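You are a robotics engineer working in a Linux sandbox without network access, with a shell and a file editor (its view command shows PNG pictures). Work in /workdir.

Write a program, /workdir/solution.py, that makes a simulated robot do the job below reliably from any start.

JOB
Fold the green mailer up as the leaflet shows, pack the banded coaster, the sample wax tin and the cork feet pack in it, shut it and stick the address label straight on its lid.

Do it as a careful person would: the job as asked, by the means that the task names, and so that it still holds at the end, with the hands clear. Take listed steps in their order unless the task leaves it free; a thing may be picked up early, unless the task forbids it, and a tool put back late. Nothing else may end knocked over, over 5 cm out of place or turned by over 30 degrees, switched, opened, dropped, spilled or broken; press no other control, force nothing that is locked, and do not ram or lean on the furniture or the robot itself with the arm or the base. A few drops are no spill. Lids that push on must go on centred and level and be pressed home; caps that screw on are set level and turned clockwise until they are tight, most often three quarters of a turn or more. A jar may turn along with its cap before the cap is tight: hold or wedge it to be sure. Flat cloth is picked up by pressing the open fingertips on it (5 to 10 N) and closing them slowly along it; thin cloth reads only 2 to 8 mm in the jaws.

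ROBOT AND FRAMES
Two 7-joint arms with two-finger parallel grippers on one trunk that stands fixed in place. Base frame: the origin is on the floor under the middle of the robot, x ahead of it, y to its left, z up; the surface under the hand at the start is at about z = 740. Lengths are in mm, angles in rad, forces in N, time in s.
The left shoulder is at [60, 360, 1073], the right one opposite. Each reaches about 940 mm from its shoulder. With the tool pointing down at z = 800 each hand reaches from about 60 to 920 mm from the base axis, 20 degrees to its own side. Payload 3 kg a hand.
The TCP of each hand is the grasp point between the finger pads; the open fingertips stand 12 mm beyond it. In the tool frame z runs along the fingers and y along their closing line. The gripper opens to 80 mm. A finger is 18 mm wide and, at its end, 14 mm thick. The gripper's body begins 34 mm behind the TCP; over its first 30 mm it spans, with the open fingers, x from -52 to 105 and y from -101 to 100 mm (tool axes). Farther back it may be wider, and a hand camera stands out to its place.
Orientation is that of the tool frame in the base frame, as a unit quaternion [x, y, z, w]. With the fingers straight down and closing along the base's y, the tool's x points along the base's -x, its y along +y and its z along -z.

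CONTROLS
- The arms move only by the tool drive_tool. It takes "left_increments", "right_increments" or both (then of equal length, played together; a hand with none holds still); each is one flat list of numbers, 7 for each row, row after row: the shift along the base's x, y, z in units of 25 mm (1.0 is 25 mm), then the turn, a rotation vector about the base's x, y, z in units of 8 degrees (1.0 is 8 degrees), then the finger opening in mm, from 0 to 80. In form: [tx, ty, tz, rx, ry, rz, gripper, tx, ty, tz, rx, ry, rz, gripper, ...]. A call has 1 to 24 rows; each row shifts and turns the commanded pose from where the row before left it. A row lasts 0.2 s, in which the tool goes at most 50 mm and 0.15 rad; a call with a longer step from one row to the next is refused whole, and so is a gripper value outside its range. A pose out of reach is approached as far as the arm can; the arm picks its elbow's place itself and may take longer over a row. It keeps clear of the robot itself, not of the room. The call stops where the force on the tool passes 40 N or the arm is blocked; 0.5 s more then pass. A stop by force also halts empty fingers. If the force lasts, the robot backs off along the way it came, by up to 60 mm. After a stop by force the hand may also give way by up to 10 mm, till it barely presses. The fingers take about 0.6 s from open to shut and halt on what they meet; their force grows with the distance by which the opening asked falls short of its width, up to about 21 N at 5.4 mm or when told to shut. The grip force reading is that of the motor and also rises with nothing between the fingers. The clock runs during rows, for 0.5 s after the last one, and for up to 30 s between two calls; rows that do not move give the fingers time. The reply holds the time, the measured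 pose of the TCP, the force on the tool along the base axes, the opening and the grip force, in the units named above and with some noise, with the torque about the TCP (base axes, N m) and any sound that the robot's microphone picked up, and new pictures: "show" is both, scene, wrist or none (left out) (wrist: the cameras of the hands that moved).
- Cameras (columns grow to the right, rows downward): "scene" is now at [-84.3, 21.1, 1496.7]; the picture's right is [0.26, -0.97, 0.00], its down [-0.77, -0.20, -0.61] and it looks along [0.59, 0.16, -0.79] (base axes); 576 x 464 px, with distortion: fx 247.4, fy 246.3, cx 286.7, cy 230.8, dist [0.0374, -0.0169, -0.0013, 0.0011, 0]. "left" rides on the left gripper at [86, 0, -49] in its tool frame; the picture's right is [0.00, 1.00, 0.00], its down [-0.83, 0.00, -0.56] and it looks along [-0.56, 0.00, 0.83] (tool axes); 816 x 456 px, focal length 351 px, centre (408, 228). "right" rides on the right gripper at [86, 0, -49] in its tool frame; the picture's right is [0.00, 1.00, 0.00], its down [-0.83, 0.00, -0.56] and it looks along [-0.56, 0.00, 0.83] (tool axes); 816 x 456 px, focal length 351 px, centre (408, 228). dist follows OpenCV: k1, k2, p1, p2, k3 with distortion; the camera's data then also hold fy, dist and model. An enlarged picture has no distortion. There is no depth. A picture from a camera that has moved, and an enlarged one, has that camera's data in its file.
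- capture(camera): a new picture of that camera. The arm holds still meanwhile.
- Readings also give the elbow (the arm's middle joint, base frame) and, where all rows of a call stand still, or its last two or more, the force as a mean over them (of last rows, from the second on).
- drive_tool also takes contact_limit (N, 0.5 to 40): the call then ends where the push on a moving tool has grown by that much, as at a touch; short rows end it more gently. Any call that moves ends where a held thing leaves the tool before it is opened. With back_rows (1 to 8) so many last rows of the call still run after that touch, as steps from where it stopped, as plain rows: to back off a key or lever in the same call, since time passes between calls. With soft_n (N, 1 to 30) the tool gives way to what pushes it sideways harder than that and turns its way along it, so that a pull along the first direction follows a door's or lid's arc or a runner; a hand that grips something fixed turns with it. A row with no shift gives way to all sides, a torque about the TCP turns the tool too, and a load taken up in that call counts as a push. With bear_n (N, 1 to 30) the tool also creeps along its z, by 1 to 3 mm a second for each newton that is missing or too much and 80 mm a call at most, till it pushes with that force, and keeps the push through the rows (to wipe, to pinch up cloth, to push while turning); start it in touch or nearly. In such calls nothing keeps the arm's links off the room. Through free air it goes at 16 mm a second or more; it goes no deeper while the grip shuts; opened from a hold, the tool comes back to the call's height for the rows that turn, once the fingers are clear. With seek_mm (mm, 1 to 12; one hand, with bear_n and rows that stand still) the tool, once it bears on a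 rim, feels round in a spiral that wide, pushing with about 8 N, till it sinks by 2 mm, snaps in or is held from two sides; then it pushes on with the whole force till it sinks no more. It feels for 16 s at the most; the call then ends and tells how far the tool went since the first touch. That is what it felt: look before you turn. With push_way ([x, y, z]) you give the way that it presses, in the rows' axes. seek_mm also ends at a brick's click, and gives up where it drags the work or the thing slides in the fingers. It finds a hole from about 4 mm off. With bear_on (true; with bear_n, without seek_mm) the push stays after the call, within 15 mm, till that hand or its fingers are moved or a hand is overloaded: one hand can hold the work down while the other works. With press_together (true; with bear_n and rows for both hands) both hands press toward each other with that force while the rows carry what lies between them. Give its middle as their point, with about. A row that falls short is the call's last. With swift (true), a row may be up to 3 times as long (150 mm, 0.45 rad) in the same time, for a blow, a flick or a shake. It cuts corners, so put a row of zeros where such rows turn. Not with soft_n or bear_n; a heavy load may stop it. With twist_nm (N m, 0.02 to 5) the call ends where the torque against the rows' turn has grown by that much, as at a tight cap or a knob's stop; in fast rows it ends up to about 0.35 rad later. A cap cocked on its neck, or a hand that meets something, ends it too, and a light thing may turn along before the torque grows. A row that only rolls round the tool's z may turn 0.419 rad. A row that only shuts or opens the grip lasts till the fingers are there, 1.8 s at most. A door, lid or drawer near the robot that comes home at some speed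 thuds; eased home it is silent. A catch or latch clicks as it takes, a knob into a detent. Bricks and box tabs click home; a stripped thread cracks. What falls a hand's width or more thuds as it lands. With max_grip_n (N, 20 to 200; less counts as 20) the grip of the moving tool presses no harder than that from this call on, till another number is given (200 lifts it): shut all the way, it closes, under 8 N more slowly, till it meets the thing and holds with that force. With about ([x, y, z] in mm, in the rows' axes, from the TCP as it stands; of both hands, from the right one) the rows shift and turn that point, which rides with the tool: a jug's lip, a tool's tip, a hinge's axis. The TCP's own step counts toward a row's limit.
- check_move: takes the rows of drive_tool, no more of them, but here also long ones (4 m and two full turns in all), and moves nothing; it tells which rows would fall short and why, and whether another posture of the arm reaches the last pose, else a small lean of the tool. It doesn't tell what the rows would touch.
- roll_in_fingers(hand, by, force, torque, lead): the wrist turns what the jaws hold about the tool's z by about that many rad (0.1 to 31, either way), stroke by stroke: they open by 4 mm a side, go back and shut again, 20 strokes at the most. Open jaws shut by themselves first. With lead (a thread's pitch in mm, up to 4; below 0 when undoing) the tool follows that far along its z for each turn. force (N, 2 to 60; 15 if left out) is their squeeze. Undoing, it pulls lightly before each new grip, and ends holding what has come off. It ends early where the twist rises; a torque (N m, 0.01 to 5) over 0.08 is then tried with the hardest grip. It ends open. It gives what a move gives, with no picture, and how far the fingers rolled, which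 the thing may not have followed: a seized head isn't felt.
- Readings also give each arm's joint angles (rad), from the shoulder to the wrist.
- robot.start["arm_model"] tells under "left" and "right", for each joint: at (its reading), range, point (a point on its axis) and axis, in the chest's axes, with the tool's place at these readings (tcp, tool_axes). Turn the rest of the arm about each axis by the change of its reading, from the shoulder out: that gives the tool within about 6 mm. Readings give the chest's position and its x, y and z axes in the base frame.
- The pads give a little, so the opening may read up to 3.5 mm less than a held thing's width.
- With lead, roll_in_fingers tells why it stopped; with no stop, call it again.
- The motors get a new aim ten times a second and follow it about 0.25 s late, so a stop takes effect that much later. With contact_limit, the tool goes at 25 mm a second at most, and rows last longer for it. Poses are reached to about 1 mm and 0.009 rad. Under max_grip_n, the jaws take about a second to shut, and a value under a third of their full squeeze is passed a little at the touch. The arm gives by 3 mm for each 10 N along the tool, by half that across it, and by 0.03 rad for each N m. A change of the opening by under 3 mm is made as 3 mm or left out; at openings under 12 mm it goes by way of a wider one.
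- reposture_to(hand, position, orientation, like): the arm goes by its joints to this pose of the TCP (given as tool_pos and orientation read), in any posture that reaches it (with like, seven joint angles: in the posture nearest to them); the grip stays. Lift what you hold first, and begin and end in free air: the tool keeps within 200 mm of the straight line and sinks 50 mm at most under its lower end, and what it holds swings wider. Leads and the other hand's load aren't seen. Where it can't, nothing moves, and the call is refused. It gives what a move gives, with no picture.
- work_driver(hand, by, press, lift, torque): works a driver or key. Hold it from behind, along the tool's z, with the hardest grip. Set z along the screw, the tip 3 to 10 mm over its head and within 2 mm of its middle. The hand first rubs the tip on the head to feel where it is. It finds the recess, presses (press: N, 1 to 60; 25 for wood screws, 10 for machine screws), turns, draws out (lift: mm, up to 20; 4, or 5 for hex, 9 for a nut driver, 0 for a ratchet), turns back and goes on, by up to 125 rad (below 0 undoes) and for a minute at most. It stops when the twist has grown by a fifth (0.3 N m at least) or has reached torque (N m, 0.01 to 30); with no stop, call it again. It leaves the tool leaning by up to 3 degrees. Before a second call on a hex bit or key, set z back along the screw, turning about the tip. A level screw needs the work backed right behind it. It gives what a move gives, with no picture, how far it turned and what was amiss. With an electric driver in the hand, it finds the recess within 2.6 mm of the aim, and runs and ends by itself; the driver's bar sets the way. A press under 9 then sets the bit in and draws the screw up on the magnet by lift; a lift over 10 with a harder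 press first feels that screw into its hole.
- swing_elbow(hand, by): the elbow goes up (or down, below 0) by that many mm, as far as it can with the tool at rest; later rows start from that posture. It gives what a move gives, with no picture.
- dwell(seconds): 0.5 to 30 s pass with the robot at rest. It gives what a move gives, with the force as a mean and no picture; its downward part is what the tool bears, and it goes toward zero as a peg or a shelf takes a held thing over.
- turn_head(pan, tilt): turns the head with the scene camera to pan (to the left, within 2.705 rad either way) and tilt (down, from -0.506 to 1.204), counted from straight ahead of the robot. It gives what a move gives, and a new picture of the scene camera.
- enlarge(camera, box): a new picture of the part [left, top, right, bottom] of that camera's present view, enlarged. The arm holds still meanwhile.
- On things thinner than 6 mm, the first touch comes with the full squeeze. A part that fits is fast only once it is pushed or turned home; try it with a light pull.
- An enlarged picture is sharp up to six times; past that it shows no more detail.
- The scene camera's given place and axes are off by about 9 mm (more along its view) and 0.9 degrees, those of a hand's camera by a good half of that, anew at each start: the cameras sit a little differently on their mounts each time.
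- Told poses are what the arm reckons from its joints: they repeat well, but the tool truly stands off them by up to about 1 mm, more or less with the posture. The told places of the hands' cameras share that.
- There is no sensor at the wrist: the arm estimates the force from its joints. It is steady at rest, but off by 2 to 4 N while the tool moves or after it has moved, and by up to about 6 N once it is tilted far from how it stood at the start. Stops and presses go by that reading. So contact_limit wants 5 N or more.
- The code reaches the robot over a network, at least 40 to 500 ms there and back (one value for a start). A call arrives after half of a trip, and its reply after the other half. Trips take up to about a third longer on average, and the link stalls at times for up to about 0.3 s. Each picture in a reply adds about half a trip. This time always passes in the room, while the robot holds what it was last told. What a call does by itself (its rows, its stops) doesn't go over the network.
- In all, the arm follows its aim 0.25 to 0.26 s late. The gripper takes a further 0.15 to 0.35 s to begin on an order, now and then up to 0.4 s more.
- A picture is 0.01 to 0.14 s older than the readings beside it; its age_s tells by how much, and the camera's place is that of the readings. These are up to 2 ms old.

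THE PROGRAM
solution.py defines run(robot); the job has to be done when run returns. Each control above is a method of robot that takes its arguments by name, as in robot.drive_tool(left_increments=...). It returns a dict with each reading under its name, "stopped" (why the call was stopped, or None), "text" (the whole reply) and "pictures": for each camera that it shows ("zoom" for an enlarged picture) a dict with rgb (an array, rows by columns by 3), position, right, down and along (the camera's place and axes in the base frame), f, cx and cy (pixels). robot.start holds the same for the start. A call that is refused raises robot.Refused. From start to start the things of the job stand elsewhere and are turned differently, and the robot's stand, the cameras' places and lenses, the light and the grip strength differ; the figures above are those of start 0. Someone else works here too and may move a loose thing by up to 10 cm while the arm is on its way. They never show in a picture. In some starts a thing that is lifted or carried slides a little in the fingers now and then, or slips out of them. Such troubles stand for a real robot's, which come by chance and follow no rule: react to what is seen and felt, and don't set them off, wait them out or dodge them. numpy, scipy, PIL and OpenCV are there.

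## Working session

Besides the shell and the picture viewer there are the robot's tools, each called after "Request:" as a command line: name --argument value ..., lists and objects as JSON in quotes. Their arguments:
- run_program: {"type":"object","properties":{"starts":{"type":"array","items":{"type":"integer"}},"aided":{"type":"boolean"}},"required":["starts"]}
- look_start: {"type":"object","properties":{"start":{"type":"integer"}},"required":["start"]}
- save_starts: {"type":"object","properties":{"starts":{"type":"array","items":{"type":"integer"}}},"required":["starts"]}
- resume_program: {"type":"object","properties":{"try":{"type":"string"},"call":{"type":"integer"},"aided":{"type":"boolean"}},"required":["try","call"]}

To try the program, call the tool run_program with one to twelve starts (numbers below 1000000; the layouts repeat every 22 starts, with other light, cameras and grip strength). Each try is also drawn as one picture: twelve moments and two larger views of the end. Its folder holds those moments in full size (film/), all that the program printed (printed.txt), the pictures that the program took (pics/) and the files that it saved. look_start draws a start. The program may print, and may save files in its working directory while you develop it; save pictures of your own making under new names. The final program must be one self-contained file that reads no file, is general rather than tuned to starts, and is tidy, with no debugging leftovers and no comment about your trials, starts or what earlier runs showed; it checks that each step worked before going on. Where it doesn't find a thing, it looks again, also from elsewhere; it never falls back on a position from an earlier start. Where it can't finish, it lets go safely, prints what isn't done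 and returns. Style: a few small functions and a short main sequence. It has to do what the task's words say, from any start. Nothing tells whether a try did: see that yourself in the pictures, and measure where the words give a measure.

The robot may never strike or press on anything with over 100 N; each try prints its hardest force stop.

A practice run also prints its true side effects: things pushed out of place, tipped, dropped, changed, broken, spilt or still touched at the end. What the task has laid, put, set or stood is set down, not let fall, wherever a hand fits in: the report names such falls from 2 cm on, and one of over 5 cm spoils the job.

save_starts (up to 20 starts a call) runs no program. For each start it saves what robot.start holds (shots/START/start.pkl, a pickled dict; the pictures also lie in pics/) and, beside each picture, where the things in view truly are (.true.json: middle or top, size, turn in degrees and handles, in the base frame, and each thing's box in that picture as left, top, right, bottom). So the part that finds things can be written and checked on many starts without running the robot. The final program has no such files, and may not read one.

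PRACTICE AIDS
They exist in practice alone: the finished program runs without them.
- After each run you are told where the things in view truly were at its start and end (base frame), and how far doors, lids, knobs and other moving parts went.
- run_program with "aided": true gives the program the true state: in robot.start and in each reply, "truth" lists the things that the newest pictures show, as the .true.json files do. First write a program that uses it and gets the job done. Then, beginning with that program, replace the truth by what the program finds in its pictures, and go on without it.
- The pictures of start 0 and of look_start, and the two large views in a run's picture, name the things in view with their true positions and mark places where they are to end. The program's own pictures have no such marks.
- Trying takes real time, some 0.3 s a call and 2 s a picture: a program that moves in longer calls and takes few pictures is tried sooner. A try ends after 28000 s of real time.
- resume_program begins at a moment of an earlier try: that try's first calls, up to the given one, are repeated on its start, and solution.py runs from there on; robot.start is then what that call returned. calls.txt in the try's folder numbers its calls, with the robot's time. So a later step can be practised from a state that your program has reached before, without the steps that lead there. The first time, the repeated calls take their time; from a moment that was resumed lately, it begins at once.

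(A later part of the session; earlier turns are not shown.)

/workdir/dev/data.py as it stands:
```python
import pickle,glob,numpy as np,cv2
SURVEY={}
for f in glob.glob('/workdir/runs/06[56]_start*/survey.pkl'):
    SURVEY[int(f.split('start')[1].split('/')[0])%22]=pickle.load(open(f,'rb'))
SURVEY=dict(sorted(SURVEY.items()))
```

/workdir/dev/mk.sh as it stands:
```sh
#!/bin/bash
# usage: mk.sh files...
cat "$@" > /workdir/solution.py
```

```bash
cd /workdir; grep -n -i "width\|\.tag" dev/mock.py | cut -c1-260; sed -n 101,110p dev/mock.py | cut -c1-220
```

```text
31:        S=SURVEY[k]; s.k=k; s.T={n:dict(t,name=n) for n,t in S['things'].items()}; s.st=S['start']; s.tag='start'; s.bad={}; s.t=0; s.n=0
40:            P,A,t,T=fk(h,q); r.update({h+'_tool_pos':t.tolist(),h+'_orientation':Rot.from_matrix(T).as_quat().tolist(),h+'_contact_force':[0,0,0],h+'_moment':[0,0,0],h+'_grip_width':s.width(h),h+'_grasp_force':0,h+'_joint angles':q.round(3).tolist()})
42:    def width(s,h):
47:                s.C.pop(L['name'][:4],None); return L['grip'].width-1
52:        k=(s.tag,kind); s.bad[k]=min(s.bad.get(k,1e9),v)
71:            for n,X in {**s.C,**({'card':s.card} if s.card is not None and s.tag[:2] in ('6.','7.','8.') else {})}.items():
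76:                if best[0]<(10 if n!='card' else 4) and not (best[1][0] in 'fF' and best[1]!='fore' and ('pick' in s.tag or 'take_label' in s.tag)): s.flag(h[0]+':'+n+'/'+best[1],best[0])
def one(k,src,steps):
    m=Mock(k if isinstance(k,int) else 2); ns={}; err=''; m.steps=steps; m.notes=[]
    if not isinstance(k,int): m.T['green mailer']=dict(centre=k[:2],yaw=k[2]); m.C={}; m.back=k[0]+400
    try: exec(compile(src,'solution.py','exec'),ns); ns['run'](m)
    except Exception: err=traceback.format_exc()[-500:]
    by={}
    for (tag,kind),v in m.bad.items():
        if tag[0].isdigit(): by.setdefault(tag,[]).append('%s %.*f'%(kind,2*(':j' in kind or 'sing' in kind),v))
    return 'L%s %s '%(k,' '.join(m.notes))+'; '.join('%s> %s'%(t,', '.join(v)) for t,v in by.items())+('\n'+err if err else '')
if __name__=='__main__':
```

```bash
cd /workdir; ls; wc -l src/*; cat mk.sh; cat src/t.py; cat src/w.py
```

```text
__pycache__
dev
log.sh
mk.sh
mock.sh
pics
res.sh
runs
shots
solution.py
src
src_bak1
src_bak2
src_bak3
src_bak4
start0
  337 src/a_base.py
  175 src/b_eyes.py
  310 src/b_model.py
  749 src/c_steps.py
  144 src/hook.py
   59 src/mock_eyes.py
    1 src/r.py
    7 src/t.py
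   15 src/truth_eyes.py
    2 src/w.py
 1799 total
#!/bin/bash
# usage: mk.sh [extra files]  (dev build);  mk.sh final
cd /workdir/src
if [ "$1" = final ]; then cat a_base.py b_model.py b_eyes.py c_steps.py > /workdir/solution.py; else cat a_base.py b_model.py b_eyes.py c_steps.py hook.py "$@" > /workdir/solution.py; fi
python3 -m py_compile /workdir/solution.py
WATCH = ('shut_lid',); ZOOM = ('shut_lid',)
STEPS = STEPS[:12]
_shut_lid = shut_lid
def shut_lid(rig, box):
    _shut_lid(rig, box)
    for k, v in DEV.things.items():
        if v['t'] >= DEV.n - 3: print('T', k, {a: b for a, b in v.items() if a in ('centre', 'now', 'yaw', 'tilt')})
TRIES = 1
WATCH = ()
```

```bash
cd /workdir; cat src/a_base.py
```

```text
"""Fold the green mailer, pack it, shut it and stick the label on.

Lengths are in mm and angles in degrees. The mailer's frame has its origin under the middle of
the base, u to the robot's right, v toward the lid and z up. Most steps are written for the
right hand and are mirrored in u for the left one. A pose is (TCP, tool axes, finger opening).
"""
import re
from collections import namedtuple
from contextlib import suppress
from itertools import product

import cv2
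import numpy as np
from scipy.spatial.transform import Rotation

LEFT, RIGHT = -1, 1
HAND = {LEFT: 'left', RIGHT: 'right'}
TABLE = 740.0
CLEAR = 1080.0
UP, DOWN, OUT, FRONT = (0, 0, 1), (0, 0, -1), (1, 0, 0), (0, -1, 0)
STILL = [(None, None, None)]


class Snag(Exception):
    """A step did not go as it should."""


# ---------------------------------------------------------------- geometry

def vec(*parts):
    return np.array(parts, float)


def unit(v):
    return np.asarray(v, float) / np.linalg.norm(v)


def sin(angle):
    return np.sin(np.radians(angle))


def cos(angle):
    return np.cos(np.radians(angle))


def rot(axis, angle):
    return Rotation.from_rotvec(unit(axis) * np.radians(angle)).as_matrix()


def axes(z, x):
    """Tool axes with the fingers along z and the camera on the side of x."""
    z = unit(z)
    x = unit(x - z * np.dot(x, z))
    return np.column_stack([x, np.cross(z, x), z])


def along(dip):
    """The direction toward the lid that dips by this angle."""
    return vec(0, cos(dip), -sin(dip))


def lean(angle):
    """The direction of a tool that leans outward from the vertical."""
    return vec(-sin(angle), 0, -cos(angle))


def fingers(opening):
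    return None, None, opening


def raised(pose, height, opening=None):
    return pose[0] + vec(0, 0, height), pose[1], pose[2] if opening is None else opening


def between(start, end, step, turn):
    """Poses after start up to end, at most a step and a turn (rad) apart."""
    shift = end[0] - start[0]
    spin = Rotation.from_matrix(end[1] @ start[1].T).as_rotvec()
    count = max(1, int(np.ceil(max(np.linalg.norm(shift) / step, np.linalg.norm(spin) / turn))))
    return [(start[0] + shift * k / count, Rotation.from_rotvec(spin * k / count).as_matrix() @ start[1])
            for k in range(1, count + 1)]


class Frame:
    """The frame of a thing, as seen by the hand of one side."""

    def __init__(self, origin, turn, side=RIGHT):
        self.origin, self.turn, self.side = origin, turn, side
        self.axes = turn @ np.diag([side, 1, 1])
        self.yaw = np.degrees(np.arctan2(turn[1, 0], turn[0, 0]))

    @staticmethod
    def flat(x, y, yaw):
        return Frame(vec(x, y, TABLE), rot(UP, yaw))

    def moved(self, shift, turn=0):
        return Frame(self.at(shift), self.turn @ rot(UP, turn), self.side)

    def on(self, side):
        return Frame(self.origin, self.turn, side)

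    def tipped(self, angle, pivot):
        """With this side raised, turned about the line u = pivot on the table."""
        spin, point = rot(-self.side * self.turn[:, 1], angle), self.at((pivot, 0, 0))
        return Frame(point + spin @ (self.origin - point), spin @ self.turn, self.side)

    def at(self, point):
        return self.origin + np.asarray(point, float) @ self.axes.T

    def local(self, point):
        return (point - self.origin) @ self.axes

    def pose(self, point, z, x, opening=None):
        return self.at(point), axes(self.axes @ z, self.axes @ x), opening

    def tip(self, point, z, x, opening=None):
        """The pose that puts the middle between the fingertips at the point."""
        return self.pose(point - 12 * unit(z), z, x, opening)


# ---------------------------------------------------------------- the robot

class Arm:
    """Kinematics of one arm, to choose the posture in which a step begins."""

    def __init__(self, start, side):
        model, chest = start['arm_model'][HAND[side]], vec(*start['chest position'])
        turn = np.array(start['chest axes']).T
        self.side, self.zero = side, vec(*model['at'])
        self.points = np.array(model['point']) @ turn.T + chest
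        self.axes = np.array([unit(turn @ axis) for axis in model['axis']])
        self.low, self.high = (np.array(model['range']) + (0.08, -0.08)).T
        self.tcp = turn @ model['tcp'] + chest
        self.tool = Rotation.from_matrix(turn @ np.array(model['tool_axes']).T).as_matrix()

    def forward(self, joints):
        turn, shift, points, directions = np.eye(3), np.zeros(3), [], []
        spins = Rotation.from_rotvec(self.axes * (joints - self.zero)[:, None]).as_matrix()
        for point, axis, spin in zip(self.points, self.axes, spins):
            points.append(turn @ point + shift)
            directions.append(turn @ axis)
            shift, turn = shift + turn @ (point - spin @ point), turn @ spin
        return np.array(points), np.array(directions), turn @ self.tcp + shift, turn @ self.tool

    @staticmethod
    def rates(points, directions, tcp):
        return np.vstack([np.cross(directions, tcp - points).T / 300, directions.T])

    def swivel(self, points):
        """How far the elbow is swung outward, and the axis of that swing."""
        axis, elbow = unit(points[5] - points[1]), points[3] - points[1]
        out = unit(np.cross(axis, UP))
        return np.degrees(np.arctan2(self.side * elbow @ out, elbow @ np.cross(out, axis))), axis

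    def solve(self, pose, joints, swivel=None, rounds=60):
        """Joints near the given ones for the pose, and by how much they miss it."""
        for _ in range(rounds):
            points, directions, tcp, tool = self.forward(joints)
            error = np.r_[(pose[0] - tcp) / 300, Rotation.from_matrix(pose[1] @ tool.T).as_rotvec()]
            rates = self.rates(points, directions, tcp)
            if swivel is not None:
                now, axis = self.swivel(points)
                error = np.r_[error, 0.1 * np.radians(swivel - now)]
                rates = np.vstack([rates, 0.1 * self.side * np.r_[directions[:3] @ axis, 0, 0, 0, 0]])
            step = rates.T @ np.linalg.solve(rates @ rates.T + 1e-4 * np.eye(len(error)), error)
            joints = np.clip(joints + step / max(1, abs(step).max() / 0.3), self.low, self.high)
            if abs(step).max() < 1e-3:
                break
        return joints, 300 * np.linalg.norm(error)

    def strain(self, joints, poses):
        """How near the arm comes to its limits on the way through the poses."""
        worst = 0
        for pose in poses[:1] + [p for a, b in zip(poses, poses[1:]) for p in between(a, b, 60, 0.3)]:
            joints, miss = self.solve(pose, joints, rounds=8)
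            margin = min((joints - self.low).min(), (self.high - joints).min())
            points, directions, tcp, _ = self.forward(joints)
            swing = abs(self.swivel(points)[0] - 56)
            ease = np.linalg.svd(self.rates(points, directions, tcp), compute_uv=False)[-1]
            cramp = max(0, 305 - np.linalg.norm(points[5] - points[1]))
            worst = max(worst, miss + 80 * max(0, 0.17 - margin) + 40 * max(0, 0.27 - ease) + 0.15 * cramp
                        + 0.05 * swing + 0.2 * max(0, swing - 28))
        return worst

    def postures(self, poses, now):
        """(cost, joints) for the first pose, best first."""
        found = []
        for roll in (-2.4, 0.6):
            joints = vec(-0.9, 0.9, 1.7, 2.2, -0.95, 1.3, roll)
            for swivel in (50, 35, 20, 65, 80, 95):
                joints, miss = self.solve(poses[0], joints, swivel)
                twin = joints * (1, -1, 1, 1, 1, 1, 1) - np.pi * np.sign(joints) * (1, 0, 1, 0, 0, 0, 0)
                for option in (joints, twin):
                    if miss < 3 and (self.low <= option).all() and (option <= self.high).all() \
                            and (option[1] > 0 or now[1] < -0.3):
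                        found.append((self.strain(option, poses) + abs(option - now)[:3].max(), option))
        return sorted(found, key=lambda item: item[0])


class Rig:
    """The two arms, driven through poses in the base frame."""

    def __init__(self, robot):
        self.robot, self.state = robot, robot.start
        self.arms = {side: Arm(robot.start, side) for side in HAND}
        self.aim = {side: self.pose(side) for side in HAND}
        self.opening = {side: min(80.0, self.width(side)) for side in HAND}
        self.holding = {side: False for side in HAND}
        self.clicks, self.source, self.lifted = 0, None, set()

    def pose(self, side):
        return (vec(*self.state[HAND[side] + '_tool_pos']),
                Rotation.from_quat(self.state[HAND[side] + '_orientation']).as_matrix())

    def width(self, side):
        return self.state[HAND[side] + '_grip_width']

    def force(self, side):
        return np.linalg.norm(self.state[HAND[side] + '_contact_force'])

    def joints(self, side):
        return vec(*self.state[HAND[side] + '_joint angles'])

    def postures(self, side, poses):
        return self.arms[side].postures(poses, self.joints(side))

    def cost(self, side, poses):
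        found = self.postures(side, poses)
        return found[0][0] if found else np.inf

    def plan(self, side, way, step, turn):
        """The way cut into poses that are one row apart."""
        poses = [(*self.aim[side], self.opening[side])]
        for pose in way:
            goal = [old if new is None else new for old, new in zip(poses[-1], pose)]
            poses += [(*part, goal[2]) for part in between(poses[-1], goal, step, turn)]
        return poses[1:]

    def rows(self, side, poses):
        rows = []
        for position, tool, opening in poses:
            spin = Rotation.from_matrix(tool @ self.aim[side][1].T).as_rotvec(degrees=True)
            rows += [*(position - self.aim[side][0]) / 25, *spin / 8, opening]
            self.aim[side], self.opening[side] = (position, tool), opening
            self.holding[side] &= opening == 0
            if side == LEFT and opening:
                self.source = None
        return [float(number) for number in rows]

    def together(self, ways, step=45, turn=0.14, **options):
        """Drive each hand through its poses; None in a pose leaves that part as it is."""
        plans = {side: self.plan(side, way, step, turn) for side, way in ways.items()}
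        count = max(map(len, plans.values()))
        plans = {side: poses + poses[-1:] * (count - len(poses)) for side, poses in plans.items()}
        for first in range(0, count, 24):
            rows = {HAND[side] + '_increments': self.rows(side, plans[side][first:first + 24]) for side in plans}
            self.state = self.robot.drive_tool(**rows, **options)
            self.clicks += str(self.state.get('heard')).count('click')
            if self.state['stopped']:
                self.aim.update({side: self.pose(side) for side in plans})
                freed = re.search(r'row (\d+) \((\w+) hand\): the held thing left', self.state['stopped'])
                if not freed or self.holding[LEFT if freed[2] == 'left' else RIGHT]:
                    raise Snag('a move was stopped: %s' % self.state['stopped'])
                rest = {side: poses[first + int(freed[1]) - 1:] for side, poses in plans.items()}
                return self.together(rest, step, turn, **options)
        for side in plans:
            miss = np.linalg.norm(self.pose(side)[0] - self.aim[side][0])
            if miss > 16 or (miss > 3 and self.force(side) < 6):
                self.aim[side] = self.pose(side)

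    def go(self, side, way, step=45, **options):
        self.together({side: way}, step, **options)

    def press(self, side, force, way=STILL * 8, step=45, **options):
        """Drive on while the hand bears down with this force."""
        self.go(side, way, step, bear_n=force, push_way=list(DOWN), **options)

    def feel(self, side, way):
        """Drive slowly, and only until the hand touches something."""
        with suppress(Snag):
            self.go(side, way, 5, contact_limit=8)

    def wait(self, seconds):
        self.state = self.robot.dwell(seconds=seconds)

    def above(self, side, pose, height):
        """The pose brought up to this height, and nearer to the shoulder if that is out of reach."""
        position = vec(*pose[0][:2], max(height, pose[0][2]))
        wrist = position - 210 * pose[1][:, 2] - self.arms[side].points[1]
        excess = max(0, np.linalg.norm(wrist) - 765)
        return position - 1.1 * excess * unit(wrist * (1, 1, 0)), pose[1], None

    def rise(self, side, height=CLEAR):
        if self.pose(side)[0][2] < height - 5:
            self.aim[side] = self.pose(side)
            self.go(side, [self.above(side, self.aim[side], height)])

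    def reposture(self, side, poses):
        """Go by the joints to the first pose, in the posture that best suits the rest."""
        position, tool = poses[0][:2]
        for _, joints in self.postures(side, poses)[:5]:
            try:
                self.state = self.robot.reposture_to(
                    hand=HAND[side], position=position.tolist(), like=joints.tolist(),
                    orientation=Rotation.from_matrix(tool).as_quat().tolist())
            except self.robot.Refused:
                continue
            self.aim[side] = self.pose(side) if self.state['stopped'] else (position, tool)
            if self.state['stopped']:
                raise Snag('a move was stopped: %s' % self.state['stopped'])
            return True
        return False

    def fly(self, side, poses):
        """The same; where the robot finds no way, roll the wrist and go straight there first."""
        if self.reposture(side, poses):
            return
        if not self.postures(side, poses):
            raise Snag('the %s arm cannot reach its place' % HAND[side])
        arm, joints = self.arms[side], self.joints(side)
        roll = (self.postures(side, poses)[0][1] - joints) * (0, 0, 0, 0, 0, 0, 1)
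        self.go(side, [(None, arm.forward(joints + share * roll)[3], None) for share in (0.5, 1)]
                + [(*poses[0][:2], None)], 30)
        self.reposture(side, poses)

    def enter(self, side, poses, height=CLEAR):
        """Come down from above to the first pose, ready for the rest."""
        self.rise(side, height)
        self.fly(side, [self.above(side, poses[0], height)] + poses)
        self.go(side, poses[:1])

    def park(self, side):
        """Out of the scene camera's view and of the other arm's way."""
        self.rise(side)
        self.fly(side, [(vec(330, -560 * side, 1120), axes(DOWN, vec(-1, -0.3 * side, 0)))])
```

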